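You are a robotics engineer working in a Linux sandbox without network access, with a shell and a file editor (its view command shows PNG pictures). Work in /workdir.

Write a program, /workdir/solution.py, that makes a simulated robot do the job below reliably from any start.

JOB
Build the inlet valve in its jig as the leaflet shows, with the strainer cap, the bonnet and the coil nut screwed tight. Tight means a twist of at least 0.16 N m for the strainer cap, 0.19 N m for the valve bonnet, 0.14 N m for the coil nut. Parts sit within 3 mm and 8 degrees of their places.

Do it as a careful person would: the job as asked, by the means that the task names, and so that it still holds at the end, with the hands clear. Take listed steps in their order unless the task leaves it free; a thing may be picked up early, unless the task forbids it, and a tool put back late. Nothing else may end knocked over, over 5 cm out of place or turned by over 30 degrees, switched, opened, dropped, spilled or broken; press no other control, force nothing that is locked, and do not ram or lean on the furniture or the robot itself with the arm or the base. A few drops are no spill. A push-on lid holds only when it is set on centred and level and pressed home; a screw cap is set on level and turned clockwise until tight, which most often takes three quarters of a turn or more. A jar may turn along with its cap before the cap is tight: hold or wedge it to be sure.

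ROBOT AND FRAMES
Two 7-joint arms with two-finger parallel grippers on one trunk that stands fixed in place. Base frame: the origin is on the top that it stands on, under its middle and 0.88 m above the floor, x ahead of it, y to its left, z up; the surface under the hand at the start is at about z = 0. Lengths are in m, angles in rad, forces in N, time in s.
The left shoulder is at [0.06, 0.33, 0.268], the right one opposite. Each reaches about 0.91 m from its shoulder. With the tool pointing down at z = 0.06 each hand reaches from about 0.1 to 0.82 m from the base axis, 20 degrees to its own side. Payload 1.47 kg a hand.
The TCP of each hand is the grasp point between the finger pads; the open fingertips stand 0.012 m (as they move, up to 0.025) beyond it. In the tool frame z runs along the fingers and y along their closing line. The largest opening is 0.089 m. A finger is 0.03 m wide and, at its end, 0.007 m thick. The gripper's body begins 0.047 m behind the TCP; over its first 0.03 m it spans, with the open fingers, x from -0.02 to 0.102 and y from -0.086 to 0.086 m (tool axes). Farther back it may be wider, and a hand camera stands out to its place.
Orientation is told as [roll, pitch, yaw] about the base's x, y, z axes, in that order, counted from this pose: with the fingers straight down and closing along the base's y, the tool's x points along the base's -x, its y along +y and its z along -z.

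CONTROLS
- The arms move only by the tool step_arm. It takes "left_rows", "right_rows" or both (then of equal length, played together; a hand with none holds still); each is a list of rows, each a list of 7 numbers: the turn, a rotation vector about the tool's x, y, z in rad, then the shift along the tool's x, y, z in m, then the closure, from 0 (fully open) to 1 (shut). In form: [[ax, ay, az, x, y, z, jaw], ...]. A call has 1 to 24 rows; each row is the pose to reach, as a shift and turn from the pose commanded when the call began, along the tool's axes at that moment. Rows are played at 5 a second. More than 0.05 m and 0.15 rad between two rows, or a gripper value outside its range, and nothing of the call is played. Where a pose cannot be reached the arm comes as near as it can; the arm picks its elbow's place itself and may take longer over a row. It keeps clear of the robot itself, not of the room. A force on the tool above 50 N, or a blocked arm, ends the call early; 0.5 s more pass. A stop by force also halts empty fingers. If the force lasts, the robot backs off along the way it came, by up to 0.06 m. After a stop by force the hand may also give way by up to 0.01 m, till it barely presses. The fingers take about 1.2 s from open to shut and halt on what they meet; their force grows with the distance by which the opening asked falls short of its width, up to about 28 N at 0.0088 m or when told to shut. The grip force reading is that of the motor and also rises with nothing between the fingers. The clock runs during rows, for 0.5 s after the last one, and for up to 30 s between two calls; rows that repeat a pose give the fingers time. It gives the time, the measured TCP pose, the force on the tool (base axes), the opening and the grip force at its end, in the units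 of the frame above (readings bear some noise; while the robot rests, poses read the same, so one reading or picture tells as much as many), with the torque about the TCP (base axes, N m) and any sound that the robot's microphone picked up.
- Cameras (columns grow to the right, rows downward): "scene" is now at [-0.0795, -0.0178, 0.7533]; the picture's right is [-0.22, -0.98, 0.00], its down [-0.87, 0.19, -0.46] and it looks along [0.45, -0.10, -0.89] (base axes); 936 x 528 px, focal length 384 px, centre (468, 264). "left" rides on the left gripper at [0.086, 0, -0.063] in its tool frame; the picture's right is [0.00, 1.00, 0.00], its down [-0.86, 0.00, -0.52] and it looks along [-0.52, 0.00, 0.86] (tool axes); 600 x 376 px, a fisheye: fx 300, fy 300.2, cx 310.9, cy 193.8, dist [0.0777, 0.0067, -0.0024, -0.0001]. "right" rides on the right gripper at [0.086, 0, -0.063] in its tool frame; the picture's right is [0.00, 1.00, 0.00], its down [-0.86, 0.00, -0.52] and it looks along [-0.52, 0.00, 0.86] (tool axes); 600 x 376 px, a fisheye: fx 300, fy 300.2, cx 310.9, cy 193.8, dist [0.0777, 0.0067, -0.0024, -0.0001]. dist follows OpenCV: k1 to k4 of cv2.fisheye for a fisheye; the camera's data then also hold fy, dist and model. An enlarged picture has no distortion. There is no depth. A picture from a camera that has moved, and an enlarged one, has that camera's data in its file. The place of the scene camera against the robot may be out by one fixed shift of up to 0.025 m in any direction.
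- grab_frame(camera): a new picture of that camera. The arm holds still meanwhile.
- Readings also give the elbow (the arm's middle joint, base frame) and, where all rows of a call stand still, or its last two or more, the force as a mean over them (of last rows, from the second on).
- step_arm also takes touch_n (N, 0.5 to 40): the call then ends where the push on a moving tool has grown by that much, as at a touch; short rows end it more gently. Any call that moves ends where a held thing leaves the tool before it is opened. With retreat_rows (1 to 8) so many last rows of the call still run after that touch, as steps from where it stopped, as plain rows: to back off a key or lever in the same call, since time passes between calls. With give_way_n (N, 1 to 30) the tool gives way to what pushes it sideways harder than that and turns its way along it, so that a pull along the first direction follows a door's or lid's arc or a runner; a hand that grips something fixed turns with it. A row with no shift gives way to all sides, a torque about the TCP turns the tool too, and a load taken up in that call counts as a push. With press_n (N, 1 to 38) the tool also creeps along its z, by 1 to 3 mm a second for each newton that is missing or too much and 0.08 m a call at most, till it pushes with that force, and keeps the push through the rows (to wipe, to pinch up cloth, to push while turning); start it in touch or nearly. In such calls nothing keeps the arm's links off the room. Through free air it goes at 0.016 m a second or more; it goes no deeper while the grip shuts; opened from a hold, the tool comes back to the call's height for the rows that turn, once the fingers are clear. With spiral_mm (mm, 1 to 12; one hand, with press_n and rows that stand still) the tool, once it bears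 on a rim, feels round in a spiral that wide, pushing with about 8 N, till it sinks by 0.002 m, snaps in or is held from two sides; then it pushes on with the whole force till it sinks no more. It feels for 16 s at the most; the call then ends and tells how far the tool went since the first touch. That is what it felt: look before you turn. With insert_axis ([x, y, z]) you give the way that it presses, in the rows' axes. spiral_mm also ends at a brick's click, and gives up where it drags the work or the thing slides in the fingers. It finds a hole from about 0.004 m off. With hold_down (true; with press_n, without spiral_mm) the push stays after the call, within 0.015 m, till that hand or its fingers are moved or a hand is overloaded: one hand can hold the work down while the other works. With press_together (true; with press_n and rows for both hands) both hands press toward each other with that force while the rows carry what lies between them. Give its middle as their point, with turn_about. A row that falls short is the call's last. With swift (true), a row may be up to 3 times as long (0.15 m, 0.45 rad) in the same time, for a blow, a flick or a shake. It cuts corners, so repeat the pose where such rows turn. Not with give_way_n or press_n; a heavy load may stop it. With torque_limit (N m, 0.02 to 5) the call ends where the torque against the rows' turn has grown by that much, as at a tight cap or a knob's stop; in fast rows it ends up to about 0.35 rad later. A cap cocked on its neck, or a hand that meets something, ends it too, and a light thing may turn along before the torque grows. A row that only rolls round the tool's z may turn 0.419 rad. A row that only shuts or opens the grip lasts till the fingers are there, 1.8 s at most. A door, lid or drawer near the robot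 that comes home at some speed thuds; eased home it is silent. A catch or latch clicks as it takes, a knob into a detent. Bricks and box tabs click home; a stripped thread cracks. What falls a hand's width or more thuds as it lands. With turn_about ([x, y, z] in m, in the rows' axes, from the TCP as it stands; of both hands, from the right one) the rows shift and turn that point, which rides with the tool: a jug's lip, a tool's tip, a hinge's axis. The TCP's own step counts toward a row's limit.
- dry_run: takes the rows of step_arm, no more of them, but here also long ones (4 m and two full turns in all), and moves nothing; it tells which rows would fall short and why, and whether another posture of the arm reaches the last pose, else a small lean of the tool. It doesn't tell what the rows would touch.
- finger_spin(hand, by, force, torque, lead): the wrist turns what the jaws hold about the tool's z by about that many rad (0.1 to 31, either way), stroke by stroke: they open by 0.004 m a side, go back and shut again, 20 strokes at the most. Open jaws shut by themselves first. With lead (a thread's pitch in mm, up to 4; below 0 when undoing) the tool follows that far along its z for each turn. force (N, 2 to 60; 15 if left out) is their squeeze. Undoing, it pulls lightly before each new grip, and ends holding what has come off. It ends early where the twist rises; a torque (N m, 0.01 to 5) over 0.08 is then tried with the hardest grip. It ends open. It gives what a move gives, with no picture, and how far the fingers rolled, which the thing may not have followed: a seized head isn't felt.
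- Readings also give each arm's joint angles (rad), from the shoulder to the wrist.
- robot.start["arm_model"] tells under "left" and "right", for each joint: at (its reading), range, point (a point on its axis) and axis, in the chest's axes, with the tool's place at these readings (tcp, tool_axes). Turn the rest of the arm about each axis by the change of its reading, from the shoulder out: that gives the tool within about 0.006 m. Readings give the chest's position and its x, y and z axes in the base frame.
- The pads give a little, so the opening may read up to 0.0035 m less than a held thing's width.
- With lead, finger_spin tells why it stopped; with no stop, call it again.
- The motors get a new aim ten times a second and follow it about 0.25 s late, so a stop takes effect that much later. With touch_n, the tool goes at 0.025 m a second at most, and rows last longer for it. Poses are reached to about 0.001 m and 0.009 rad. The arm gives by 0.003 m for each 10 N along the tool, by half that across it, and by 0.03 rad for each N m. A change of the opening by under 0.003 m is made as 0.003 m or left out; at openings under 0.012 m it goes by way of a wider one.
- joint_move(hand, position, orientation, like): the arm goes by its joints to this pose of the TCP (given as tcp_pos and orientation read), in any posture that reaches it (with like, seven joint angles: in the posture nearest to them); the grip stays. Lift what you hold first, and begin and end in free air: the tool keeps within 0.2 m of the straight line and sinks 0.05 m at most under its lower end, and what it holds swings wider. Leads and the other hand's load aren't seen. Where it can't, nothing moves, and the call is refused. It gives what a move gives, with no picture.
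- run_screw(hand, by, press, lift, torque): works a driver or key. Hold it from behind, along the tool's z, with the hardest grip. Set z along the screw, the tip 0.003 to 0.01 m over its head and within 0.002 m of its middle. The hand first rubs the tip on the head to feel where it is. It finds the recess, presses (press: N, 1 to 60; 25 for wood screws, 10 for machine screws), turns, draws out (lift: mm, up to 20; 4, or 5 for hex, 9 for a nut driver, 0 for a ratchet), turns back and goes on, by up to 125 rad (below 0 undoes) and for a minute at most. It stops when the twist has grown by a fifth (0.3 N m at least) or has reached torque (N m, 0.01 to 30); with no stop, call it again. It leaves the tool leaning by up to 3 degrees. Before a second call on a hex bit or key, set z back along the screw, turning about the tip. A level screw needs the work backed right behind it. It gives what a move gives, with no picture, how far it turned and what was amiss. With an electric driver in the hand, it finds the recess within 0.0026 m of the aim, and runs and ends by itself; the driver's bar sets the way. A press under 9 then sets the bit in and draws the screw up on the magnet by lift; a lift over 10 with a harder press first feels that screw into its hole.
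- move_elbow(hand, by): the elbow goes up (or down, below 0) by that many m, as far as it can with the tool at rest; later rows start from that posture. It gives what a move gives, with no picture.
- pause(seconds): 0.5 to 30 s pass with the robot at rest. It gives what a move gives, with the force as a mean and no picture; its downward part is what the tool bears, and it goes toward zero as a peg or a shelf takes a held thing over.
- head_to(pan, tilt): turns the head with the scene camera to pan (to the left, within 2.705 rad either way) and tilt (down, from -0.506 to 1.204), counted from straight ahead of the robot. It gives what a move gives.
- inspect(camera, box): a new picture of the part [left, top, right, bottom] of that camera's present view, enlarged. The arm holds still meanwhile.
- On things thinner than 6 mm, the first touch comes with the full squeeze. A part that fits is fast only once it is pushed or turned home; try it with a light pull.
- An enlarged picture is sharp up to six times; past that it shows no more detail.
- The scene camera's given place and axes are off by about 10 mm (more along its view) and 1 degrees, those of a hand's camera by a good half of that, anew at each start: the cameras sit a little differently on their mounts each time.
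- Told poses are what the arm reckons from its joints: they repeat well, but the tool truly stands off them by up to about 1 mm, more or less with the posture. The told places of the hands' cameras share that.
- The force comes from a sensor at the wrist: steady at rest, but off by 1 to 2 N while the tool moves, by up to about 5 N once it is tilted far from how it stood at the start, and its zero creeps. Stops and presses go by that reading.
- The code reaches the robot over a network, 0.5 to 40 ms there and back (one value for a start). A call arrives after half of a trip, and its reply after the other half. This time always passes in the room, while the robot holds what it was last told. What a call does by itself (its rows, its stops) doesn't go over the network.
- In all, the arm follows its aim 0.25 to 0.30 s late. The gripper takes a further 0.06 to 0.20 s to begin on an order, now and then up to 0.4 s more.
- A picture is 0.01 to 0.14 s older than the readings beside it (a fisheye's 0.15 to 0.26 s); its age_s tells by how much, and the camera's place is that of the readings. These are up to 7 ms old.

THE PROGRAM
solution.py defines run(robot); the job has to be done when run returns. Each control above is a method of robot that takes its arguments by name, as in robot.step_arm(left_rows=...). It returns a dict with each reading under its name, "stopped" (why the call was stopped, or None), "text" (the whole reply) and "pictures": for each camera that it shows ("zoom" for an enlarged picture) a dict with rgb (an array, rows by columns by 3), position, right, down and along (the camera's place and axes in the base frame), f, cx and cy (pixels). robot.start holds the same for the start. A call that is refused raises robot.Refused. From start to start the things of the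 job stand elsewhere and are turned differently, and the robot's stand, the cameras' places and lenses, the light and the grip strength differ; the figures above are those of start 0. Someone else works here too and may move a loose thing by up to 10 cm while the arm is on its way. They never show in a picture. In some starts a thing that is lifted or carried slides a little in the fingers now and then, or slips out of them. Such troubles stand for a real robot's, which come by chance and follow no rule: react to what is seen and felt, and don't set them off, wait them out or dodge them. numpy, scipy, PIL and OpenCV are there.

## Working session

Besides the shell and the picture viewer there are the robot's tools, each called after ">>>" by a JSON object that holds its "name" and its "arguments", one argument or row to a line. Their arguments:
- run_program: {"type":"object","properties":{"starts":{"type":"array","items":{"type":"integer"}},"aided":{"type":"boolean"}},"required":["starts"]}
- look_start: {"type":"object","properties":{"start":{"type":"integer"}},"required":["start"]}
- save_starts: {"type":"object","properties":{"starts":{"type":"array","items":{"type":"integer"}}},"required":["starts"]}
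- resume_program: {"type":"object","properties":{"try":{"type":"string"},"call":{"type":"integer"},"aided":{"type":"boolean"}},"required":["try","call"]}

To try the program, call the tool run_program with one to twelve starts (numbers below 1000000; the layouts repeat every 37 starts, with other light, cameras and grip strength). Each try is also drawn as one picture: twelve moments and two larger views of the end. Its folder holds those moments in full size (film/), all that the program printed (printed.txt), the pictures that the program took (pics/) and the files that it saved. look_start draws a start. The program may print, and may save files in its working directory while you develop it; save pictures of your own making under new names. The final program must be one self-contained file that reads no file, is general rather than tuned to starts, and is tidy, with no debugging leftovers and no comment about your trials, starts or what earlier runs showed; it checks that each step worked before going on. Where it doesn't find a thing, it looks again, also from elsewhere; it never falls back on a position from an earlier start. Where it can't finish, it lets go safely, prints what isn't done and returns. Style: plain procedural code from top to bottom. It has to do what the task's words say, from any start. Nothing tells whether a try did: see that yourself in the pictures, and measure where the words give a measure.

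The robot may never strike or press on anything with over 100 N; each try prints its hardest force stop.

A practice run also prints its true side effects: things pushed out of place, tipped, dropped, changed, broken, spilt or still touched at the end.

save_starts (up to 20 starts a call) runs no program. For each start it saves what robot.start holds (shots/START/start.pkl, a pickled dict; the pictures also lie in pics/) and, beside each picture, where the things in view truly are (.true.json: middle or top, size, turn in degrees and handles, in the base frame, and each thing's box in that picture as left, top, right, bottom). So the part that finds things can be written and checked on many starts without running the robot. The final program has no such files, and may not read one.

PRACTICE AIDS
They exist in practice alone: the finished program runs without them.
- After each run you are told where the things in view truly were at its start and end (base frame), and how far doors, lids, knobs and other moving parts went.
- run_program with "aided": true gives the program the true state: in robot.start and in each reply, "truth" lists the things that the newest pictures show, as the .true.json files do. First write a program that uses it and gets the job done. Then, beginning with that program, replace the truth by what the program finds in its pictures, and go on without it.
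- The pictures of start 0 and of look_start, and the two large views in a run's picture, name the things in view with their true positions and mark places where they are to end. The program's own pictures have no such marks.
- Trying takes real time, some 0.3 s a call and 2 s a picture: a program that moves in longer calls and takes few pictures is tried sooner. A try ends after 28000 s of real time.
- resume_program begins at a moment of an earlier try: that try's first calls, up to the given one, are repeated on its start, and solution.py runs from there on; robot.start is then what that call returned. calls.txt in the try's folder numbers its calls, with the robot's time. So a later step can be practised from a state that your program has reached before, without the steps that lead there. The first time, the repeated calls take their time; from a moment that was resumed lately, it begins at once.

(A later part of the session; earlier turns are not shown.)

```bash
cd /workdir && cat src/80_assembly.py
```

```text
# ---------------------------------------------------------------- building the valve

# In the leaflet's order: what each part goes onto, the height of its foot over the foot of that and the
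# height of the fingertips over its own foot (mm), and the twist (N m) that it has to be screwed to.
STEPS = {
    "mesh strainer": ("small port", 10, 27.5, 0),
    "strainer cap": ("small port", 28, 8, 0.16),
    "valve diaphragm": ("large port", 24, 13.5, 0),
    "valve plunger": ("valve diaphragm", 4, 20, 0),
    "plunger spring": ("valve plunger", 34, 4, 0),
    "valve bonnet": ("large port", 28.5, 9, 0.19),
    "solenoid coil": ("valve bonnet", 22, 16, 0),
    "coil nut": ("valve bonnet", 58.5, 4, 0.14),
}
LEAD = 1.5  # of the threads, in mm
THREAD = 9 * MM  # a part that is to be screwed on comes to rest at most so far above its seat
EITHER_WAY_UP = ("mesh strainer", "plunger spring")


def seat(name):
    """The pose in which a part belongs; the coil's terminals point away from the robot."""
    base, height = STEPS[name][:2]
    middle = cell.poses[base][:3, 3] + (height * MM - PARTS[base].half + PARTS[name].half) * UP
    return frame(middle, cell.poses["large port"][:3, :3])


def top_grasps(name):
    """Ways to take an upright part from straight above that also suit its seat; the best first."""
    part, pose = PARTS[name], cell.poses[name]
    tips = STEPS[name][2] * MM - part.half
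    width = 2 * max(radius for radius, _, high in part.grips if high > tips)
    tools = pointing_down(pose[:3, 3] + (tips + fingertip(width)) * UP, np.arange(32) * 11.25 * DEG)
    found = []
    for hand in HANDS:
        solids = obstacles(hand, [name])
        room, starts = arm_room(hand, tools, width, solids)
        costs = shortfall(finger_room(tools, width, solids, part_solids(name, pose)), 1.3 * MM, 3.5 * MM)
        costs = costs + shortfall(room, 3 * MM, 30 * MM) + mistrust(hand, tools)
        if part.marks:
            room = arm_room(hand, seat(name) @ inverse(pose) @ tools, width, solids)[0]
            costs = costs + shortfall(room, 3 * MM, 15 * MM)
        costs = costs + 0.2 * (hand != cell.hand) + 0.03 * length(starts - joints(hand))
        found += [SimpleNamespace(name=name, hand=hand, grasp=grasp, width=width, posture=start, cost=cost)
                  for grasp, start, cost in zip(tools, starts, costs) if cost < np.inf]
    return sorted(found, key=lambda move: move.cost)


def upright_tilts(name):
    return [0, np.pi] if name in EITHER_WAY_UP else [0]


def next_move(name):
    """The best move that stands a part up, or else one that puts it where that is easier; None if there is none."""
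    pose, rests, tried = cell.poses[name], PARTS[name].rests, []
    options = [(move.cost, move) for move in moves(name, upright_tilts(name))[:1]]
    if not options or options[0][0] > 2.2:
        for move in moves(name, rests[:1]):
            unlike = all(length((move.rest - rest)[:3].T) @ [0, 0, 1, 4] > 0.65 for rest in tried)
            if unlike and len(tried) < 10 and all(move.cost + 1 < cost for cost, _ in options):
                tried.append(move.rest)
                cell.poses[name] = move.rest
                options += [(move.cost + 0.3 + onward.cost, move) for onward in moves(name, upright_tilts(name))[:1]]
        cell.poses[name] = pose
    options = options or [(move.cost, move) for move in moves(name, rests)]
    return min(options, key=lambda option: option[0])[1] if options else None


def clearing_move(name):
    """A move that takes away a loose part which keeps the hands from the named one."""
    known, place = dict(cell.poses), cell.poses[name][:3, 3]
    loose = [other for other in known if other != name and other not in cell.fitted]
    for other in sorted(loose, key=lambda other: length(known[other][:3, 3] - place))[:3]:
        del cell.poses[other]
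        if moves(name, np.r_[0, PARTS[name].rests]):
            cell.poses.update(known)
            away = moves(other, np.r_[0, PARTS[other].rests])
            if away:
                return min(away, key=lambda move: move.cost - 5 * min(length(move.rest[:3, 3] - place), 0.3))
    cell.poses.update(known)
    raise Trouble(f"there is no room to take the {name}")


def make_ready(name):
    """Stands a part upright where a hand can take it from above, if need be by way of its side; gives that grasp."""
    for moves_left in range(6, -1, -1):
        if name in EITHER_WAY_UP and tilt(cell.poses[name]) > 90 * DEG:
            cell.poses[name] = cell.poses[name] @ frame(axes=turn([np.pi, 0, 0]))
        ready = top_grasps(name) if tilt(cell.poses[name]) < 4 * DEG else []
        if ready:
            return ready[0]
        if moves_left:
            move = next_move(name) or clearing_move(name)
            pick(move)
            set_down(move.leans, move.rest)
            find(move.name)
    raise Trouble(f"the {name} doesn't stay upright")


def insert(name):
    """Brings the part in the hand beside its seat, looks at the seat and lowers the part into it, or onto its thread."""
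    held, part, (base, _, _, twist) = cell.held, PARTS[name], STEPS[name]
    hand, top = held.hand, max(cell.poses[other][2, 3] + PARTS[other].half for other in cell.fitted)
    lift = max(max(top + 0.02, 0.075) - seat(name)[2, 3] + part.half, 0.04)
    turns = spin(np.zeros(1) if part.marks else COMPASS)
    if go_to_best(hand, raised(seat(name) @ turns @ inverse(held.pose), lift) @ frame([-0.04, 0, 0]), 0) is None:
        raise Trouble(f"the {hand} arm finds no clear way to the valve")
    if not glance(hand, base):
        raise Trouble(f"the {base} isn't in sight")
    aim = frame(seat(name)[:3, 3], cell.aim[hand][:3, :3])
    if glide(hand, raised(aim @ frame(-held.pose[:3, 3]), lift)):
        raise Trouble(f"the {name} met something on its way")
    has_slid()
    if tilt(aim @ held.pose) > 3 * DEG:
        raise Trouble(f"the {name} has swung in the fingers")
    offsets = [0 * UP, *polar(1.6 * MM, np.array([0, 180, 60, 240, 120, 300]) * DEG, 0)]
    while offsets and holding():
        offset = offsets.pop(0)
        goal = aim @ frame(offset - held.pose[:3, 3])
        glide(hand, raised(goal, lift))
        height = lower(hand, goal)
        if height < 4 * MM + THREAD * (twist > 0) and holding():
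            if not (twist and offset.any()):
                return
            offsets = [0 * UP]  # it has passed what was in its way, and goes onto the middle of its thread
        lift = height + 4 * MM
    raise Trouble(f"the {name} doesn't go down into its seat")


def screw_on(name):
    """Turns the part in the hand clockwise till it takes twice the twist asked for; it is let go."""
    held, rolled = cell.held, 0
    hand, start = held.hand, tool(held.hand)[2, 3]
    cell.held, cell.poses[name] = None, tool(hand) @ held.pose
    while rolled < 60:
        reply = order("finger_spin", hand=hand, by=15, force=25, torque=2 * STEPS[name][3], lead=LEAD)
        cell.aim[hand], cell.closure[hand] = tool(hand), 1 - opening(hand) / 0.089
        rolled += reply["fingers rolled"]
        if reply["stopped"]:
            break
        place = np.r_[seat(name)[:2, 3], max(start - rolled * LEAD * MM / (2 * np.pi), start - 5 * MM)]
        glide(hand, pointing_down(place, np.arctan2(-cell.aim[hand][1, 0], -cell.aim[hand][0, 0])))
    rise(hand)
    if "rose to the torque" not in (reply["stopped"] or ""):
        raise Trouble(f"the {name} doesn't come tight")


def fit_seated(name, shots):
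    """The pose near its seat in which pictures show a part, and its score."""
    part = PARTS[name]
    for shot in shots:
        shot.screens = [(PARTS[other], cell.poses[other]) for other in cell.fitted]
    poses = np.array([raised(seat(name), height * MM) for height in range(0, 13, 2)])
    for pixel in (part.size / 30, part.size / 60):
        views = [study(shot, pixel) for shot in shots]
        poses = np.concatenate([slide(part, pose[None], views, 4)[0] for pose in poses])
    poses = refine(part, poses, views, leeway(1 * MM, [1 * DEG, 1 * DEG, 3 * DEG]))
    pose = poses[scored(part, poses, views).argmax()]
    pose = turned_to_marks(part, pose, views) if part.marks else pose
    poses = refine(part, pose[None], views, leeway(1 * MM, [1 * DEG, 1 * DEG, 3 * DEG]))
    return poses[0], scored(part, poses, views)[0]


def is_seated(name):
    """Looks at a part's seat from several sides; tells whether the part sits in it."""
    part, goal = PARTS[name], seat(name)
    cell.poses[name] = goal
    pose, score = fit_seated(name, list(look_round(goal[:3, 3], 1.5 * part.size + 0.015, 3)))
    error = inverse(goal) @ pose
    swing = length(turn_vector(error[:3, :3])) if part.marks else tilt(error)
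    seated = score > 0.6 and length(error[:3, 3]) < 2.5 * MM and swing < 6 * DEG
    cell.poses[name] = frame(np.r_[pose[:2, 3], goal[2, 3]], goal[:3, :3]) if seated else pose
    return seated


def recover():
    """Gets the hand free and up after a trouble."""
    hand, held = cell.hand, cell.held
    if holding() and (tool(hand) @ held.pose)[2, 3] < 0.085:
        rise(hand)
    if holding():
        has_slid()
        set_down(upright_tilts(held.name), tool(hand) @ held.pose)
        return
    if held:
        below = (tool(hand) @ held.pose)[:3, 3] * [1, 1, 0] + (BOARD_TOP + PARTS[held.name].half) * UP
        cell.held, cell.poses[held.name] = None, frame(below)
    set_fingers(hand, opening(hand) + SLACK)
    if tool(hand)[2, 3] < 0.11:
        rise(hand)


def fit(name):
    """Does one step of the leaflet."""
    for attempt in range(6):
        try:
            if attempt:
                recover()
            if attempt or tilt(cell.poses[name]) > 4 * DEG:
                find(name)
            pick(make_ready(name))
            insert(name)
            if STEPS[name][3]:
                screw_on(name)
            else:
                release()
            if not is_seated(name):
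                raise Trouble(f"the {name} doesn't sit right")
            cell.fitted.append(name)
            return
        except Trouble as trouble:
            print(f"{name}: {trouble}")
    raise Trouble(f"the {name} doesn't go in")


def find_parts():
    """Looks over the bench and measures how each loose part lies."""
    tiles, board = survey(0), raised(cell.board, BOARD_TOP)[None]
    for pixel in (2 * MM, 1 * MM):
        board = refine(BOARD, board, [study(tile, pixel) for tile in tiles], leeway([0.02, 0.02, FIXED], [FIXED, FIXED, 0.1]))
    cell.board = raised(board[0], -board[0, 2, 3])
    for name in PLAINEST_FIRST:
        find(name, tiles)


def begin(robot):
    cell.robot, cell.reading, cell.hand, cell.held = robot, robot.start, "left", None
    cell.board, cell.leaflet, cell.poses, cell.fitted, cell.failed = None, None, {}, list(PORTS), []
    cell.aim = {hand: tool(hand) for hand in HANDS}
    cell.parked = {hand: joints(hand) for hand in HANDS}
    cell.closure = dict.fromkeys(HANDS, 0.0)
    cell.mount = dict.fromkeys(HANDS, CAMERA)
    cell.wood = dict.fromkeys(HANDS, np.array([0.16, -0.32, 4.9]))


def run(robot):
    begin(robot)
    try:
        find_bench()
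        find_parts()
        for name in STEPS:
            fit(name)
    except (Trouble, robot.Refused) as trouble:
        print(f"Stopped: {trouble}. Not fitted: {', '.join(name for name in STEPS if name not in cell.fitted)}.")
        recover()
    for hand in HANDS:
        park(hand)
```

```bash
cd /workdir && cat src/70_handling.py
```

```text
# ---------------------------------------------------------------- taking parts and setting them down

HOVER = 0.075  # height over a grasp from which a hand comes down
STRAIGHT_UP = 15 * MM  # the part of that way which is vertical
SLACK = 9 * MM  # by how much the fingers stand wider than a part before and after they hold it
SPOTS = [(x, y, BOARD_TOP) for x in np.arange(-0.105, 0.11, 0.035) for y in np.arange(-0.12, 0.19, 0.04)
         if x > 0.02 or y > 0.11 or (x < -0.1 and y > 0.03)]  # where either hand reaches straight down


def above(poses, height):
    """Tool poses on the way up from the given ones.

    The way is straight up at first; then it leans towards the wrist, and out from under what overhangs the bench.
    """
    if height <= STRAIGHT_UP:
        return raised(poses, height)
    overhangs = [span_block(cell.board, span) for span in FIXTURES if 0.02 < span[4] < 0.1]
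    room = gaps(dots(poses[..., None, None, :3, 3] + 0.05 * UP + np.eye(3, k=-1)[:, None] * MM), overhangs).min(-1)
    way = UP - poses[..., :3, 2]
    lean = way[..., :2] / way[..., 2:] + (room[..., 1:] - room[..., :1]) / MM * (1 - room[..., :1] / 0.05).clip(0, 1)
    return frame(np.insert(lean * (height - STRAIGHT_UP), 2, height, -1)) @ poses


def finger_room(poses, width, solids, own=()):
    """The least room for the fingers on their way down past a part's own solids to each pose, and as they shut."""
    room = gaps(carry_balls(poses, finger_balls(width)), solids).min(-1)
    for height in (0, 6 * MM, 14 * MM, 25 * MM, 40 * MM):
        wide = carry_balls(above(poses[room > 0], height), finger_balls(width + SLACK))
        room[room > 0] = np.minimum(room[room > 0], gaps(wide, [*solids, *own]).min(-1))
    return room


def nearby(solids, places, reach):
    """Those of the solids that are within reach of any of the places."""
    return solids[gaps(dots(np.reshape(places, (-1, 3))), solids) < reach]


def arm_room(hand, poses, width, solids, styles=STYLES[:1]):
    """The least room for the hand and the arm on the way down to each pose, and the posture to come down from.

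    The room is -1 where a pose is out of reach.
    """
    room, starts = gaps(carry_balls(poses, hand_balls(width + SLACK)), solids).min(-1), np.zeros((len(poses), 7))
    kept = np.flatnonzero(room > 0)
    if len(kept):
        hovers, reached = postures(hand, above(poses[kept], HOVER), styles[:, None])
        angles, rooms = hovers, arm_gaps(hand, hovers, solids, padded_hand(width + SLACK)).min(-1) - 5 * MM
        for height in (HOVER / 2, 0):
            angles, there = solve(hand, above(poses[kept], height), angles)
            rooms = np.minimum(rooms, arm_gaps(hand, angles, solids, hand_balls(width + SLACK)).min(-1))
            reached &= there & (np.abs(angles[..., 6]) < 2.9)
        rooms[~reached] = -1
        best = (shortfall(rooms, 2 * MM, 15 * MM) + contortion(hovers)).argmin(0), np.arange(len(kept))
        room[kept], starts[kept] = rooms[best], hovers[best]
    return room, starts


def contortion(angles):
    """A cost for postures in which the upper arm or the forearm is twisted."""
    return 0.08 * (angles[..., 2] ** 2 + angles[..., 4] ** 2)


def shortfall(room, least, ample):
    """A cost that grows from nothing at ample room to 1 at the least, below which it is endless."""
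    return np.where(room > least, ((ample - room) / (ample - least)).clip(0) ** 2, np.inf)


def bites(name):
    """Lines along which level jaws may shut on a part: the width, the tool's yaws and the line that the pads get.

    They run across its stretches; a part that lies flat may also be taken by its ends, if only to be moved.
    """
    part, pose = PARTS[name], cell.poses[name]
    yaws = COMPASS if np.sin(tilt(pose)) < 0.05 else np.arctan2(pose[1, 2], pose[0, 2]) + np.array([0, np.pi])
    for radius, low, high in part.grips[part.grips[:, 0] > 5 * MM]:
        yield 2 * radius, yaws, np.outer(np.arange(low + MM / 2, high, MM), UP)
    if abs(tilt(pose) - 90 * DEG) < 5 * DEG:
        for skew in np.arange(30, 180, 30) * DEG:
            width = 2 * (part.radius * abs(np.cos(skew)) + part.half * np.sin(skew))
            yield width, yaws + skew, np.zeros((8 if np.sin(skew) > 0.9 else 4, 3))


def holds(name, width, yaws, line):
    """Tool poses at which the pads cover some of a line through a part, and how much of it."""
    part, pose, tip, span = PARTS[name], cell.poses[name], fingertip(width), np.ptp(line[:, 2]) / 2
    pitches, step = np.arange(-45, 71, 15 if len(yaws) > 2 else 5) * DEG, 2 * MM + 0.04 * part.size
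    tools = pointing_down(carry(pose, line).mean(0), *np.meshgrid(yaws, pitches)).reshape(-1, 1, 4, 4)
    steps = np.meshgrid(np.arange(-0.016 - span, 0.016 + span, step), 0, np.arange(-span, 0.02 + span, step) - tip)
    tools = (tools @ frame(np.stack(steps, -1).reshape(-1, 3))).reshape(-1, 4, 4)
    lowest = carry(tools, finger_balls(width)[[0, 8], :3])[..., 2].min(-1)
    sunk = pose[2, 3] - depth_below(part, pose) + 1.9 * MM - lowest
    tools = raised(tools, sunk.clip(0))[sunk < step]
    x, _, z = np.moveaxis(carry(inverse(tools) @ pose, line), -1, 0)
    overlap = ((np.abs(x) < 13.5 * MM) & (z < tip - 1 * MM) & (z > tip - 0.03)).sum(-1) * MM
    return tools[overlap > 3.5 * MM], overlap[overlap > 3.5 * MM]


def endwise(held):
    """Whether poses in the hand are those of a part that is held by its ends."""
    return np.abs(held[..., 1, 2]) > 0.3


def grasps(name):
    """Ways to take a part as it lies, with room for the fingers: tool poses, widths and costs."""
    pose, found = cell.poses[name], []
    near = nearby(obstacles(cell.hand, [name]), pose[:3, 3], 0.09)
    for width, yaws, line in bites(name):
        tools, overlap = holds(name, width, yaws, line)
        costs = shortfall(finger_room(tools, width, near, part_solids(name, pose)), 0.4 * MM, 3.5 * MM)
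        costs = costs + shortfall(overlap, 3 * MM, 14 * MM) + 10 * length((inverse(tools) @ pose)[:, :3, 3])
        found.append((tools, np.full(len(costs), width), costs + 0.3 * np.arccos(-tools[:, 2, 2].clip(-1))))
    tools, widths, costs = (np.concatenate(column) for column in zip(*found))
    return tools[costs < np.inf], widths[costs < np.inf], costs[costs < np.inf]


def settings(name, held, widths, leans):
    """For each way of holding a part, the best tool pose that sets it down at one of the tilts, and its cost.

    The poses are those over the origin of a level floor. Where the hand has too little room, a part is let go a
    little over the floor or, if it has a broad foot, a little askew.
    """
    part = PARTS[name]
    upright = np.where(endwise(held), 90 * DEG, np.arctan2(held[:, 0, 2], -held[:, 2, 2]))
    askew = 0.55 * np.arctan2(part.grips[part.grips[:, 1].argmin(), 0], part.half)
    options = [(lean * side, 0) for lean in leans for side in (-1, 1)]
    options += [(share * askew, 2 * share ** 2) for share in np.linspace(-1, 1, 7) if 0 in leans and askew > 13 * DEG]
    pitches = (upright + np.array(options)[:, :1] + np.pi) % (2 * np.pi) - np.pi
    tools = pointing_down((0, 0, 0), 0, pitches)
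    tools = frame(depth_below(part, tools @ held)[..., None] * UP - (tools @ held)[..., :3, 3]) @ tools
    fingers, body = np.zeros((2, *pitches.shape))
    for width in np.unique(widths):
        for room, balls in ((fingers, finger_balls(width)[[0, 8]]), (body, hand_balls(width + SLACK))):
            room[:, widths == width] = (tools[:, widths == width, 2] @ np.c_[balls[:, :3], np.ones(len(balls))].T
                                        - balls[:, 3]).min(-1)
    fall = (1 * MM - np.minimum(fingers, body)).clip(0)
    costs = 0.3 * np.abs(pitches) + np.array(options)[:, 1:] + (fall / (2.5 * MM)) ** 2
    costs += shortfall(fingers + fall, 0.9 * MM, 4 * MM) + shortfall(body + fall, 0.9 * MM, 15 * MM)
    costs[(fall > 8 * MM) | (endwise(held) & (np.abs(pitches) > 0.1))] = np.inf
    return raised(tools, fall)[costs.argmin(0), np.arange(len(held))], costs.min(0)


def places_for(hand, name, setting, held, width):
    """Tool poses that set a part down on free spots of the board, and their costs."""
    solids = obstacles(hand, [name])
    tools = (frame(carry(cell.board, np.array(SPOTS)))[:, None] @ spin(COMPASS) @ setting).reshape(-1, 4, 4)
    near = nearby(solids[2:], tools[::len(COMPASS), :3, 3], 0.1)
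    costs = shortfall(gaps(carry_balls(tools @ held, part_balls(PARTS[name])[::3]), near).min(-1), 12 * MM, 35 * MM)
    tools, costs = tools[costs < np.inf], costs[costs < np.inf]
    costs = costs + shortfall(finger_room(tools, width, near), 4 * MM, 12 * MM)
    costs = costs + shortfall(arm_room(hand, tools, width, solids[2:])[0], 5 * MM, 30 * MM)
    return tools[costs < np.inf], costs[costs < np.inf]


def mistrust(hand, tools):
    """A cost for grasps that are like one that has failed."""
    return sum(2.0 * (length((tools - failed.grasp)[:, :3].swapaxes(1, 2)) @ [1, 0, 1, 10] < 0.45)
               for failed in cell.failed if failed.hand == hand)


def moves(name, leans):
    """Ways to take a part and set it down on the board at one of the tilts; the best first."""
    pose, picks, found = cell.poses[name], [], []
    tools, widths, costs = grasps(name)
    if not len(tools):
        return []
    held = inverse(tools) @ pose
    setting, setting_costs = settings(name, held, widths, leans)
    costs = costs + setting_costs
    ranks = costs.argsort()[:np.isfinite(costs).sum()]
    kinds = np.c_[tools[ranks, :3, 2], tools[ranks, :3, 0], widths[ranks]].round(2) + 0.0
    ranks = ranks[np.unique(kinds, axis=0, return_index=True)[1]]
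    for hand in HANDS:
        for width in np.unique(widths[ranks]):
            alike = ranks[widths[ranks] == width]
            room, starts = arm_room(hand, tools[alike], width, obstacles(hand, [name]), STYLES)
            totals = costs[alike] + shortfall(room, 2 * MM, 15 * MM) + contortion(starts) + mistrust(hand, tools[alike])
            picks += [(totals[row] + 0.1 * (hand != cell.hand), hand, alike[row], starts[row])
                      for row in np.flatnonzero(totals < np.inf)]
    for total, hand, best, start in sorted(picks, key=lambda row: row[0])[:16]:
        if not found or total + 0.3 < min(move.cost for move in found):
            places, place_costs = places_for(hand, name, setting[best], held[best], widths[best])
            rests = places @ held[best]
            rests[:, 2, 3] = BOARD_TOP + depth_below(PARTS[name], rests)
            found += [SimpleNamespace(name=name, hand=hand, grasp=tools[best], width=widths[best], posture=start,
                                      leans=leans, rest=rest,
                                      cost=total + cost + length(rest[:3, 3] - pose[:3, 3]))
                      for rest, cost in zip(rests, place_costs)]
    return sorted(found, key=lambda move: move.cost)


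def sight(name, shot, reach=8 * MM):
    """Corrects where a part stands by one picture; tells whether the picture bears it out."""
    part, poses = PARTS[name], cell.poses[name][None]
    shot.screens = [(PARTS[other], cell.poses[other]) for other in cell.fitted if other != name]
    poses = np.r_[poses, slide(part, poses, [study(shot, part.pixel)], int(reach / part.pixel))[0]]
    for pixel in (part.size / 30, part.size / 60):
        views = [study(shot, pixel)]
        poses = np.concatenate([slide(part, pose[None], views, 4)[0] for pose in poses])
    poses = refine(part, poses, views, leeway([3 * MM, 3 * MM, FIXED], [FIXED, FIXED, 2 * DEG]))
    scores = scored(part, poses, views)
    if scores.max() > 0.6:
        cell.poses[name] = poses[scores.argmax()]
    return scores.max() > 0.6


def glance(hand, name):
    """Looks at a part from where the hand is; tells whether it is about where it was."""
    order("pause", seconds=0.5)
    return sight(name, photograph(hand, cell.poses[name][:3, 3], 1.5 * PARTS[name].size + 0.015))


def fit_held(shot, held):
    """The poses between the fingers that suit a picture best, if the part has stayed and if it has moved; and scores.

    The pads let a part slide and swing only along them; one picture tells little about the distance from the camera.
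    """
    part, place, axes = PARTS[held.name], held.pose[:3, 3], held.pose[:3, :3]
    stayed = frame(place + np.outer(np.arange(-3, 4) * MM, unit(place - cell.mount[held.hand][:3, 3])), axes)
    swings, slides = (grid.reshape(-1, 1) for grid in np.meshgrid(np.arange(-32, 33, 4) * DEG, np.arange(-14, 15) * MM))
    moved = frame(place + slides * UP, turn(swings * [0, 1, 0]) @ axes)
    middling, fine = [study(shot, part.size / 30)], [study(shot, part.size / 60)]
    moved = moved[np.argsort(-scored(part, moved, middling))[:8]]
    for views in (middling, fine):
        stayed = refine(part, stayed, views, leeway([0.1 * MM, FIXED, 0.1 * MM], [FIXED, 0.2 * DEG, FIXED]), (1.5,))
        moved = refine(part, moved, views, leeway([1 * MM, FIXED, 2 * MM], [FIXED, 5 * DEG, FIXED]))
    scores = [scored(part, poses, fine) for poses in (stayed, moved)]
    return stayed[scores[0].argmax()], moved[scores[1].argmax()], scores[0].max(), scores[1].max()


def squashing(hand, share):
    """The tool pose for a picture in tool axes, in which a soft part looks squashed to a share of its width."""
    mount, scale = cell.mount[hand], np.array([1, share, 1])
    return frame(mount[:3, 3] / scale, scale[:, None] * mount[:3, :3]) @ inverse(mount)


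def has_slid():
    """Looks at the part in the hand; tells whether it has moved there, and then takes note of how it sits."""
    held = cell.held
    if not holding():
        raise Trouble(f"the {held.name} has slipped out of the fingers")
    if endwise(held.pose):
        return False
    shot = photograph(held.hand, (tool(held.hand) @ held.pose)[:3, 3], PARTS[held.name].size + 0.015)
    shot.tool = squashing(held.hand, min((opening(held.hand) + 0.5 * MM) / held.width, 1))
    stayed, moved, stayed_score, moved_score = fit_held(shot, held)
    if moved_score < stayed_score + 0.12:
        return False
    place, pads = held.pose[:3, 3], frame((fingertip(held.width) - 5 * MM) * UP)
    swung = pads @ frame(axes=moved[:3, :3] @ held.pose[:3, :3].T) @ inverse(pads) @ held.pose
    across = np.cross(place - cell.mount[held.hand][:3, 3], [0, 1, 0])
    held.pose = raised(swung, (place + (moved - stayed - swung)[:3, 3]) @ across / across[2])
    return True


def holding():
    return cell.held is not None and opening(cell.held.hand) > 0.35 * cell.held.width


def rise(hand):
    """Takes a hand up from where it holds or held a part; gives the reason if it was stopped."""
    heights = (4 * MM, 9 * MM, STRAIGHT_UP, 0.025, 0.04, 0.055, HOVER, HOVER)
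    return play(hand, np.array([above(cell.aim[hand], height) for height in heights]))


def pick(move):
    """Takes a part from above and lifts it."""
    name, hand, width, held = move.name, move.hand, move.width, inverse(move.grasp) @ cell.poses[move.name]
    take_turn(hand)
    set_fingers(hand, width + SLACK)
    cell.failed.append(move)
    if not travel(hand, above(move.grasp, HOVER), move.posture):
        raise Trouble(f"the {hand} arm finds no clear way to the {name}")
    if not glance(hand, name):
        raise Trouble(f"the {name} isn't where it was")
    grasp = cell.poses[name] @ inverse(held)
    stopped = glide(hand, above(grasp, STRAIGHT_UP), 5 * MM, touch_n=5) or glide(hand, grasp, 3 * MM, touch_n=5)
    if length(tool(hand)[:3, 3] - grasp[:3, 3]) > 2.5 * MM:
        raise Trouble(f"the fingers don't get down to the {name}")
    if stopped:
        glide(hand, raised(tool(hand), 1 * MM))
    held = inverse(tool(hand)) @ cell.poses[name]
    held[1, 3] = 0
    set_fingers(hand, 0)
    if endwise(held):
        width = max(opening(hand), 10 * MM)  # it may have turned as the jaws shut
    if not 0.45 * width < opening(hand) < width + 2 * MM:
        raise Trouble(f"the fingers didn't shut on the {name}")
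    cell.held = SimpleNamespace(hand=hand, name=name, pose=held, width=width)
    del cell.poses[name]
    if rise(hand) or not holding():
        raise Trouble(f"the {name} didn't come up with the hand")
    cell.failed.pop()


def lower(hand, goal, beyond=4 * MM):
    """Lowers what a hand holds to a pose and on until it touches; gives how far above the pose it stopped."""
    if not glide(hand, raised(goal, 6 * MM), 2 * MM, touch_n=4):
        glide(hand, raised(goal, -beyond), 1 * MM, touch_n=3)
    return tool(hand)[2, 3] - goal[2, 3]


def release():
    """Opens the fingers and lifts the hand clear."""
    held, cell.held = cell.held, None
    cell.poses[held.name] = tool(held.hand) @ held.pose
    set_fingers(held.hand, held.width + SLACK)
    rise(held.hand)


def set_down(leans, near):
    """Sets the part in the hand down on the board at one of the tilts, as nearly in a given pose as there is room."""
    held, taken = cell.held, []
    for _ in range(6):
        setting, cost = settings(held.name, held.pose[None], np.array([held.width]), leans)
        if cost[0] == np.inf:
            setting = settings(held.name, held.pose[None], np.array([held.width]), np.arange(0, 181, 10) * DEG)[0]
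        places, costs = places_for(held.hand, held.name, setting[0], held.pose, held.width)
        rests = places @ held.pose
        costs = costs + length((rests - near)[:, :3].swapaxes(1, 2)) @ [0.3, 0, 5, 10]
        costs = costs + sum(100 * (length(rests[:, :3, 3] - spot) < 0.06) for spot in taken)
        best = go_to_best(held.hand, above(places, HOVER), costs) if len(places) else None
        if best is None:
            break
        order("pause", seconds=0.5)
        if has_slid():
            continue
        if glide(held.hand, above(places[best], STRAIGHT_UP), 5 * MM, touch_n=5) or lower(held.hand, places[best]) > 8 * MM:
            taken.append(rests[best, :3, 3])
            rise(held.hand)
            continue
        release()
        return
    raise Trouble(f"there is no room to set the {held.name} down")
```

```bash
cd /workdir && cat src/10_head.py src/20_parts.py src/30_room.py
```

```text
"""Builds the inlet valve in its jig, part by part, in the order of the leaflet.

All parts are bodies of revolution. They are found and measured by fitting their outlines to
pictures of the hand cameras, stood upright on the kit board where they lie or lean, taken from
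above and put into their seats by feel. Poses are 4 x 4 matrices, lengths are in metres.
"""
from types import SimpleNamespace

import cv2
import numpy as np
from scipy.optimize import least_squares
from scipy.spatial.transform import Rotation

MM = 0.001
DEG = np.pi / 180
UP = np.array([0.0, 0.0, 1.0])
HANDS = ("right", "left")

cell = SimpleNamespace()  # what is known of the robot and the bench; filled in by run()


class Trouble(Exception):
    """A step didn't work; the text says what was seen or felt."""


# ---------------------------------------------------------------- frames

def turn(vector):
    """Rotation matrices of rotation vectors."""
    vector = np.asarray(vector, float)
    return Rotation.from_rotvec(vector.reshape(-1, 3)).as_matrix().reshape(vector.shape + (3,))


def turn_vector(axes):
    """Rotation vectors of rotation matrices."""
    return Rotation.from_matrix(axes.reshape(-1, 3, 3)).as_rotvec().reshape(axes.shape[:-1])


def frame(place=(0, 0, 0), axes=np.eye(3)):
    """Poses from places and axes."""
    place = np.asarray(place, float)
    pose = np.zeros(np.broadcast_shapes(place.shape[:-1], axes.shape[:-2]) + (4, 4))
    pose[..., :3, :3], pose[..., :3, 3], pose[..., 3, 3] = axes, place, 1
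    return pose


def spin(angle):
    """Poses turned about z."""
    return frame(axes=turn(np.multiply.outer(angle, UP)))


def nudge(step):
    """The pose of a shift (first three numbers) and a rotation vector (last three)."""
    return frame(step[..., :3], turn(step[..., 3:6]))


def inverse(pose):
    return np.linalg.inv(pose)


def carry(pose, points):
    """Points (n x 3) as they lie once their frame is at each of the poses."""
    return points @ np.swapaxes(pose[..., :3, :3], -1, -2) + pose[..., None, :3, 3]


def raised(pose, height):
    return frame(np.multiply.outer(height, UP)) @ pose


def length(vector):
    return np.linalg.norm(vector, axis=-1)


def unit(vector):
    return vector / (length(vector)[..., None] + 1e-12)


def along(place, axis):
    """The pose at a place whose z runs along an axis, by the least turn from upright."""
    axis = unit(np.asarray(axis, float))
    hinge = unit(np.cross(UP, axis) + [1e-9, 0, 0])
    return frame(place, turn(hinge * np.arccos(np.clip(axis[..., 2:], -1, 1))))


def tilt(pose):
    """The angle between a pose's z and the vertical."""
    return np.arccos(np.clip(pose[..., 2, 2], -1, 1))


def between(start, end, shares):
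    """Poses on the straight way from one pose to another."""
    step = inverse(start) @ end
    return start @ nudge(np.multiply.outer(shares, np.r_[step[:3, 3], turn_vector(step[:3, :3])]))



# ---------------------------------------------------------------- parts

# Colour of each finish and its spread, as logarithms of red/green, blue/green and brightness
# against the wood of the kit board.
FINISHES = {
    "brass": ((0.06, -0.40, -0.20), (0.12, 0.14, 0.80)),
    "steel": ((-0.10, 0.17, -0.10), (0.10, 0.18, 0.90)),
    "white": ((-0.13, 0.22, 0.30), (0.07, 0.10, 0.35)),
    "black": ((-0.14, 0.26, -1.15), (0.08, 0.14, 0.40)),
    "red": ((0.48, 0.15, -0.80), (0.14, 0.12, 0.50)),
    "blue": ((-0.50, 0.68, -0.45), (0.15, 0.15, 0.50)),
}


def polar(radius, angle, height):
    return np.stack(np.broadcast_arrays(radius * np.cos(angle), radius * np.sin(angle), height), -1)


def revolved(section, grips=(), rests=(), marks=(), ribs=(), spacing=2.0):
    """A body of revolution as sample points about its middle, from measures in mm above its foot.

    section: the corners of its half cross-section, anticlockwise: radius, height and, where it
    changes, the finish from there on. grips: radius and heights of the stretches that may be
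    gripped. rests: tilts in degrees at which it rests other than upright. marks: straight edges that
    tell how it is turned. ribs: radius and height of further circular edges.
    """
    corners = np.array([corner[:2] for corner in section], float)
    half = corners[:, 1].max() / 2
    corners[:, 1] -= half
    size = np.hypot(corners[:, 0].max(), half)
    edges, flanks, skin = [], [], []
    for radius, height in np.r_[corners, np.reshape(ribs, (-1, 2)) - [0, half]]:
        angles = np.linspace(0, 2 * np.pi, int(2 * np.pi * radius / spacing), endpoint=False)
        edges += zip(polar(radius, angles, height), polar(1, angles + np.pi / 2, 0))
    plain = len(edges)
    for start, end in np.reshape(marks, (-1, 2, 3)) - half * UP:
        edges += [(start + share * (end - start), unit(end - start)) for share in np.linspace(0.1, 0.9, 5)]
    for corner, start, end in zip(section, corners, np.roll(corners, -1, 0)):
        if len(corner) > 2:
            finish = list(FINISHES).index(corner[2])
        width, normal = length(end - start), unit(end - start)[::-1] * [1, -1]
        count = round(width / spacing) if abs(normal[0]) > 0.2 and start[0] + end[0] else 0
        flanks += [(*(start + (end - start) * (step + 0.5) / count), *normal) for step in range(count)]
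        count = int(np.pi * (start[0] + end[0]) * width / (2 * spacing) ** 2)
        skin += [(*(start + (end - start) * (step + 0.5) / count), *normal, 2.4 * step, finish)
                 for step in range(count)]
    inside = np.zeros((1600, 600), np.uint8)
    cv2.fillPoly(inside, [np.int32(corners * 10 + [0, 800])], 1)
    return SimpleNamespace(
        corners=corners * MM, half=half * MM, radius=corners[:, 0].max() * MM, spacing=spacing * MM,
        inside=cv2.erode(inside, np.ones((5, 5))), edges=np.array(edges) * [[MM], [1]],
        flanks=np.array(flanks) * [MM, MM, 1, 1], skin=np.array(skin) * [MM, MM, 1, 1, 1, 1],
        grips=(np.reshape(grips, (-1, 3)) - [0, half, half]) * MM, rests=np.array(rests) * DEG, marks=len(edges) - plain,
        size=size * MM, pixel=size * MM / (28 if len(ribs) else 15))


def sheet(*corners, patches=()):
    """A flat thing as points on the straight edges between its corners, and on patches of a finish."""
    edges = [(np.add(start, share * np.subtract(end, start)), unit(np.subtract(end, start)))
             for start, end in zip(corners, corners[1:])
             for share in np.arange(0.005, 1, 0.01 / length(np.subtract(end, start)))]
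    skin = [(np.hypot(x, y), z, 0, 1, np.arctan2(y, x), list(FINISHES).index(finish)) for x, y, z, finish in patches]
    return SimpleNamespace(edges=np.array(edges), flanks=np.zeros((0, 4)), skin=np.reshape(skin, (-1, 6)),
                           radius=0, half=0, spacing=1, inside=np.zeros((1, 1)))


BOARD = sheet((0.14, 0.24, 0), (-0.14, 0.24, 0), (-0.14, -0.24, 0), (0.14, -0.24, 0), (0.14, 0.24, 0))
LEAFLET = sheet((0.02, 0.21, 0.055), (0, 0.21, 0), (0, -0.21, 0), (0.02, -0.21, 0.055),
                patches=[(x, y, z, finish) for y in np.linspace(-0.2, 0.2, 21)
                         for x, z, finish in ((0.003, 0.008, "white"), (-0.012, 0, "black"))])

TERMINAL_EDGES = [((x, y * side, 23.2), (to_x, to_y * side, 23.2)) for side in (-1, 1)
                  for x, y, to_x, to_y in ((21.5, 3, 29, 3), (29, 3, 29, 9), (20, 9, 29, 9))]
LABEL_EDGES = [polar(21.2, np.array(angles) * DEG, np.array(heights)) for angles, heights in
               [((start, start + 20), (height, height)) for start in range(130, 230, 20) for height in (7, 27.3)]
               + [((angle, angle), (7, 27.3)) for angle in (130, 230)]]

PARTS = {
    "mesh strainer": revolved(
        [(0, 0, "white"), (6.65, 0), (7.6, 1), (7.6, 4), (7.1, 4, "steel"), (7.1, 32, "white"), (7.6, 32),
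         (7.6, 35), (6.65, 36), (0, 36)],
        grips=[(7.6, 0, 36)], rests=[90], spacing=1.5),
    "strainer cap": revolved(
        [(11.8, 0, "brass"), (15.8, 0), (15.8, 22.7), (14.4, 24), (0, 24), (0, 21), (11.8, 21)],
        grips=[(16, 0, 24)], rests=[90, 180]),
    "valve diaphragm": revolved(
        [(0, 0, "red"), (15, 0), (16, 1), (16, 3.6), (15.6, 4), (9.2, 4, "white"), (9.2, 19.6), (8.8, 20),
         (7.8, 20), (6.8, 19), (6.8, 4, "red"), (0, 4)],
        grips=[(9.2, 4, 20), (16, 0, 4)], rests=[113, 180]),
    "valve plunger": revolved(
        [(0, 0, "steel"), (5.5, 0), (6.5, 1), (6.5, 33.5), (6, 34), (3.5, 34), (3.5, 41), (2.5, 42), (0, 42)],
        grips=[(6.5, 0, 34), (3.5, 34, 42)], rests=[90], spacing=1.2),
    "plunger spring": revolved(
        [(4.6, 0, "steel"), (5.9, 0), (5.9, 16), (4.6, 16)],
        grips=[(6, 0, 16)], rests=[90], ribs=[(5.9, height) for height in np.arange(1.6, 15, 1.6)], spacing=1.2),
    "valve bonnet": revolved(
        [(21, 0, "brass"), (24.7, 0), (24.7, 21.1), (24, 22), (9, 22, "steel"), (9, 56.8), (8, 57.8), (4, 57.8),
         (4, 69), (3, 71), (0, 71), (0, 55, "black"), (7, 55), (7, 20, "brass"), (9, 18), (20.3, 18), (20.3, 0.7)],
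        grips=[(25, 0, 22), (9, 22, 58), (4, 58, 71)], rests=[113], spacing=2.5),
    "solenoid coil": revolved(
        [(10, 0, "black"), (19.6, 0), (21, 1.4), (21, 34.6), (19.6, 36), (10, 36), (9.6, 35.5), (9.6, 0.5)],
        grips=[(21, 0, 36)], rests=[90, 180], marks=TERMINAL_EDGES + LABEL_EDGES, spacing=2.5),
    "coil nut": revolved(
        [(4.3, 0, "blue"), (8, 0), (8, 4), (13.8, 4), (13.8, 13.2), (13.1, 14), (4.3, 14)],
        grips=[(14, 4, 14), (8, 0, 4)], rests=[90, 180], spacing=1.5),
    "large port": revolved(
        [(0, 23, "brass"), (0, 0), (24, 0), (24, 27.4), (23.4, 28), (20, 28), (20, 34.4), (19.4, 35), (17.7, 35),
         (16.8, 33.8), (16.8, 23)],
        grips=[(24, 0, 28), (20, 28, 35)]),
    "small port": revolved(
        [(0, 10, "brass"), (0, 0), (15, 0), (15, 27.4), (14.4, 28), (11.2, 28), (11.2, 34.4), (10.6, 35),
         (9.2, 35), (8.4, 34), (8.4, 10)],
        grips=[(15, 0, 28), (11.2, 28, 35)], spacing=1.5),
}


def unhidden(part, points, eyes):
    """Which points of a part aren't hidden by the part itself; all in its own axes."""
    reach = np.arange(0.8 * MM, 2 * max(part.radius, part.half), 0.7 * part.spacing, dtype=np.float32)
    x, y, z = np.moveaxis(np.float32(points)[..., None] + np.float32(unit(eyes - points))[..., None] * reach, -2, 0)
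    rows, columns = np.int32(z * 1e4 + 800), np.int32(np.hypot(x, y) * 1e4)
    return ~part.inside[rows.clip(0, 1599), columns.clip(0, 599)].any(-1)


def unscreened(points, view):
    """Which points aren't hidden behind the board's edge, or behind the parts that screen a view."""
    eye = view.pose[:3, 3]
    sunk = (BOARD_TOP - points[..., 2:]).clip(0)
    clear = (sunk[..., 0] < 2 * MM) | (ground(points + (eye - points) * sunk / (eye - points)[..., 2:]) == 0)
    for part, pose in view.screens:
        clear &= unhidden(part, carry(inverse(pose), points), carry(inverse(pose), eye[None]))
    return clear


def outline(part, poses, view):
    """Points on the edges of a part as seen in a view: points, directions and which are in sight."""
    eyes = carry(inverse(poses), view.pose[None, :3, 3])
    radius, height, out, up = np.tile(part.flanks, (2, 1)).T
    cosine = (radius - (eyes[..., 2] - height) * up / out) / (length(eyes[..., :2]) + 1e-9)
    angle = np.arctan2(eyes[..., 1], eyes[..., 0])
    angle = angle + np.arccos(cosine.clip(-1, 1)) * np.repeat([1, -1], len(part.flanks))
    fixed = np.broadcast_to(part.edges, poses.shape[:-2] + part.edges.shape)
    points = np.concatenate([polar(radius, angle, height), fixed[..., 0, :]], -2)
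    ways = np.concatenate([polar(-up, angle, out), fixed[..., 1, :]], -2)
    seen = unhidden(part, points, eyes)
    seen[..., :len(radius)] &= np.abs(cosine) < 1
    points = carry(poses, points)
    return points, ways @ np.swapaxes(poses[..., :3, :3], -1, -2), seen & (not part.half or unscreened(points, view))


def surface(part, poses, view):
    """Points on the faces of a part, and how squarely each is seen in a view."""
    eyes = carry(inverse(poses), view.pose[None, :3, 3])
    radius, height, out, up, angle, _ = part.skin.T
    points = polar(radius, angle, height)
    facing = (polar(out, angle, up) * unit(eyes - points)).sum(-1).clip(0) * unhidden(part, points, eyes)
    points = carry(poses, points)
    return points, facing * (not part.half or unscreened(points, view))

# ---------------------------------------------------------------- solids and clearance

BOARD_HALF = np.array([0.14, 0.24])
BOARD_TOP = 0.012

# Fixed things, as spans of x, y and z from the middle of the kit board.
FIXTURES = [
    (-0.140, 0.140, -0.240, 0.240, -0.050, 0.012),  # kit board
    (-1.000, 1.000, -1.500, 1.500, -0.050, 0.000),  # bench
    (-0.067, -0.003, -0.086, 0.088, 0.000, 0.031),  # jig
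    (-0.050, -0.020, -0.077, 0.079, 0.000, 0.039),  # pipe of the valve body
    (-0.112, 0.160, 0.283, 0.640, 0.050, 0.110),  # carton
    (-0.112, 0.300, 0.390, 0.640, 0.000, 0.060),  # frame under the carton
    (0.021, 0.082, -0.450, -0.285, 0.193, 0.470),  # control box
    (0.035, 0.200, -0.470, -0.385, 0.470, 0.530),  # its cable
    (0.002, 0.030, -0.430, -0.303, 0.222, 0.385),  # its knobs
    (0.030, 0.100, -0.395, -0.325, 0.000, 0.200),  # its post
    (-0.062, 0.450, -0.312, -0.290, 0.030, 0.056),  # water pipe
    (0.015, 0.045, -0.315, -0.285, 0.000, 0.062),  # its clamp
    (-0.075, -0.025, -0.480, -0.300, 0.000, 0.072),  # water valve
    (-0.135, -0.050, -0.367, -0.343, 0.055, 0.076),  # its lever
    (-0.045, 0.450, -0.900, -0.465, 0.000, 0.700),  # humidifier
    (-0.092, -0.040, -0.535, -0.500, 0.190, 0.370),  # its handle
]

# Balls on the forearm, from the wrist: share of the way to the elbow, shifts along the axes of the
# forearm, the elbow and the wrist, and radius.
FOREARM = np.array([
    (0, 0, 0, 0.03, 0.05), (0, 0, 0, -0.01, 0.05), (0, 0, 0, -0.05, 0.05), (0, -0.05, 0, -0.048, 0.05),
    (0, -0.10, 0, -0.032, 0.052), (0, -0.14, 0, -0.005, 0.054), (0, -0.19, 0, 0, 0.054), (0, -0.25, 0, 0, 0.058),
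    (0, -0.26, -0.055, 0, 0.058), (1, 0, -0.05, 0, 0.07), (1, 0, 0.02, 0, 0.07)])

HOLDERS = [(-0.060, 0.190, 0.012, 0.022), (0.081, 0.041, 0.012, 0.022), (0.082, -0.029, 0.004, 0.022)]


def block(pose, half, rounded=False):
    """A box, or a cylinder along z, as one row: inverse pose, half sizes, kind."""
    return np.r_[inverse(pose)[:3].ravel(), half, rounded]


def span_block(pose, span):
    low, high = np.array(span[::2]), np.array(span[1::2])
    return block(pose @ frame((low + high) / 2), (high - low) / 2)


def rod(start, end, radius):
    start, end = np.asarray(start, float), np.asarray(end, float)
    return block(along((start + end) / 2, end - start), [radius, radius, length(end - start) / 2], True)


def gaps(balls, solids):
    """The least distance from each set of balls (... x n x 4) to each solid."""
    solids = np.asarray(solids, np.float32)
    if balls.ndim > 2 and len(balls) > 1 and balls.size * len(solids) > 4e5:
        return np.concatenate([gaps(half, solids) for half in np.array_split(balls, 2)])
    to_solid = solids[:, :12].reshape(-1, 4)
    points = balls[..., :3].astype(np.float32)
    local = np.abs(points @ to_solid[:, :3].T + to_solid[:, 3])
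    x, y, z = local[..., 0::3], local[..., 1::3], local[..., 2::3] - solids[:, 14]
    rounded = solids[:, 15] > 0
    x, y = np.where(rounded, np.hypot(x, y), x) - solids[:, 12], np.where(rounded, -1, y - solids[:, 13])
    outside = np.sqrt(np.maximum(x, 0) ** 2 + np.maximum(y, 0) ** 2 + np.maximum(z, 0) ** 2)
    inside = np.minimum(np.maximum(np.maximum(x, y), z), 0)
    return (outside + inside - balls[..., 3:]).min(-2)


def dots(points):
    """Points as balls of no size."""
    return np.insert(points, 3, 0, -1)


def carry_balls(pose, balls):
    points = carry(pose, balls[:, :3])
    return np.concatenate([points, np.broadcast_to(balls[:, 3:], points.shape[:-1] + (1,))], -1)


def fingertip(opening):
    """How far the fingertips stand beyond the TCP."""
    return np.sqrt(0.055 ** 2 - (opening / 2 - 0.0089) ** 2) - 0.0296


def finger_balls(opening):
    """Points on the two fingers, in tool axes."""
    layers = [(back, out) for back in (0, 3, 7, 11, 15, 20, 25, 30, 35, 41) for out in (0, 7 if back < 11 else 14)]
    return np.array([(x * MM, side * (opening / 2 + out * MM), fingertip(opening) - back * MM, 0)
                     for side in (-1, 1) for back, out in layers
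                     for x in np.linspace(-15, 15, 9 if back == 0 else 3)])


def hand_balls(opening):
    """Balls that cover the hand behind its fingers, with room to spare, in tool axes."""
    y, z = opening / 2 / MM, fingertip(opening) / MM
    knuckles = [(x, side * (y + out), z - back, 13) for side in (-1, 1) for x in (-6, 6)
                for out, back in ((10, 46), (23, 59), (37, 72), (24, 90))]
    body = [(x, y, -58, 15) for x in (-14, 0, 14) for y in (-40, -20, 0, 20, 40)]
    body += [(0, y, z, 36) for y in (-24, 0, 24) for z in (-90, -122)]
    body += [(-45, y, z, 17) for y in (-7, 7) for z in (-95, -112)]
    camera = [(92, 0, -72, 26), (70, 0, -95, 16), (50, 0, -112, 16)]
    wrist = [(0, 0, -160, 54), (0, 0, -190, 48), (0, 0, -225, 48), (0, 0, -255, 50)]
    return np.array(knuckles + body + camera + wrist) * MM


def padded_hand(opening):
    """Balls that cover the fingers and the hand, with the room that they need in free air."""
    return np.r_[finger_balls(opening)[::4] + [0, 0, 0, 6 * MM], hand_balls(opening)]


def link_balls(points, axes):
    """Balls that cover the wrist joint, forearm and elbow, from the joints' points and axes."""
    axes = axes * axes[..., :1, 2:]  # one arm is the mirror image of the other
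    basis = np.stack([points[..., 3, :] - points[..., 5, :], axes[..., 4, :], axes[..., 3, :], axes[..., 5, :]], -2)
    centres = points[..., 5:6, :] + FOREARM[:, :4] @ basis
    return np.concatenate([centres, np.broadcast_to(FOREARM[:, 4:], centres.shape[:-1] + (1,))], -1)


def part_solids(name, pose):
    solids = [block(pose @ frame((low + high) / 2 * UP), [radius, radius, (high - low) / 2], True)
              for radius, low, high in PARTS[name].grips]
    return solids + [span_block(pose, np.array([19, 29, -9, 9, 4, 6]) * MM)] * bool(PARTS[name].marks)


def part_balls(part):
    """Points on the edges and faces of a part."""
    return dots(np.r_[part.edges[::5, 0], polar(part.skin[::4, 0], part.skin[::4, 4], part.skin[::4, 1])])


def column_solids(hand):
    """The column that an arm stands on, and its shoulder."""
    shoulder = np.add(cell.robot.start["arm_model"][hand]["point"][0], cell.robot.start["chest position"])
    return [rod(shoulder * [1, 1, 0], shoulder, 0.064), rod(shoulder - 0.07 * UP, shoulder + 0.06 * UP, 0.08)]


def robot_solids(hand):
    """The mast and the other arm, which waits while this one works."""
    other = other_hand(hand)
    pose, points, axes = chain(other, cell.parked[other])
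    return column_solids(other) + [
        rod((0, 0, 0), (0, 0, 0.8), 0.05), rod(points[1] - 0.11 * axes[1], points[1] + 0.11 * axes[1], 0.07),
        rod(points[0], points[2], 0.08), rod(points[2], points[5], 0.12), rod(points[5], points[6], 0.09),
        span_block(pose, (-0.06, 0.11, -0.09, 0.09, -0.3, 0.025))]


def room_solids():
    """The fixed things around the board, and the leaflet; for what isn't found yet, the space it may be in."""
    if cell.board is None:
        return [span_block(frame(), (0.1, 1.0, -1.0, 0.7, 0, 0.24))]
    solids = [span_block(cell.board, span) for span in FIXTURES]
    solids += [rod(*carry(cell.board, np.array([[x, y, 0], [x, y, top]])), radius)
               for x, y, radius, top in HOLDERS]
    if cell.leaflet is None:
        return solids + [span_block(cell.board, (0.15, 0.6, -0.4, 0.4, 0, 0.27))]
    lean = frame(axes=turn([0, 20 * DEG, 0]))
    return solids + [span_block(cell.leaflet @ lean, (0, 0.05, -0.22, 0.22, 0, 0.29))]


def obstacles(hand, skip=()):
    """All that a hand has to keep clear of, less the named parts."""
    solids = room_solids() + robot_solids(hand)
    for name, pose in cell.poses.items():
        if name not in skip:
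            solids += part_solids(name, pose)
    return np.array(solids)


def airspace(hand):
    """The obstacles for moves through free air, with the layer in which loose parts may lie unseen."""
    return np.vstack([obstacles(hand), span_block(frame(), (-1, 1, -1.5, 1.5, 0, 0.058))])
```

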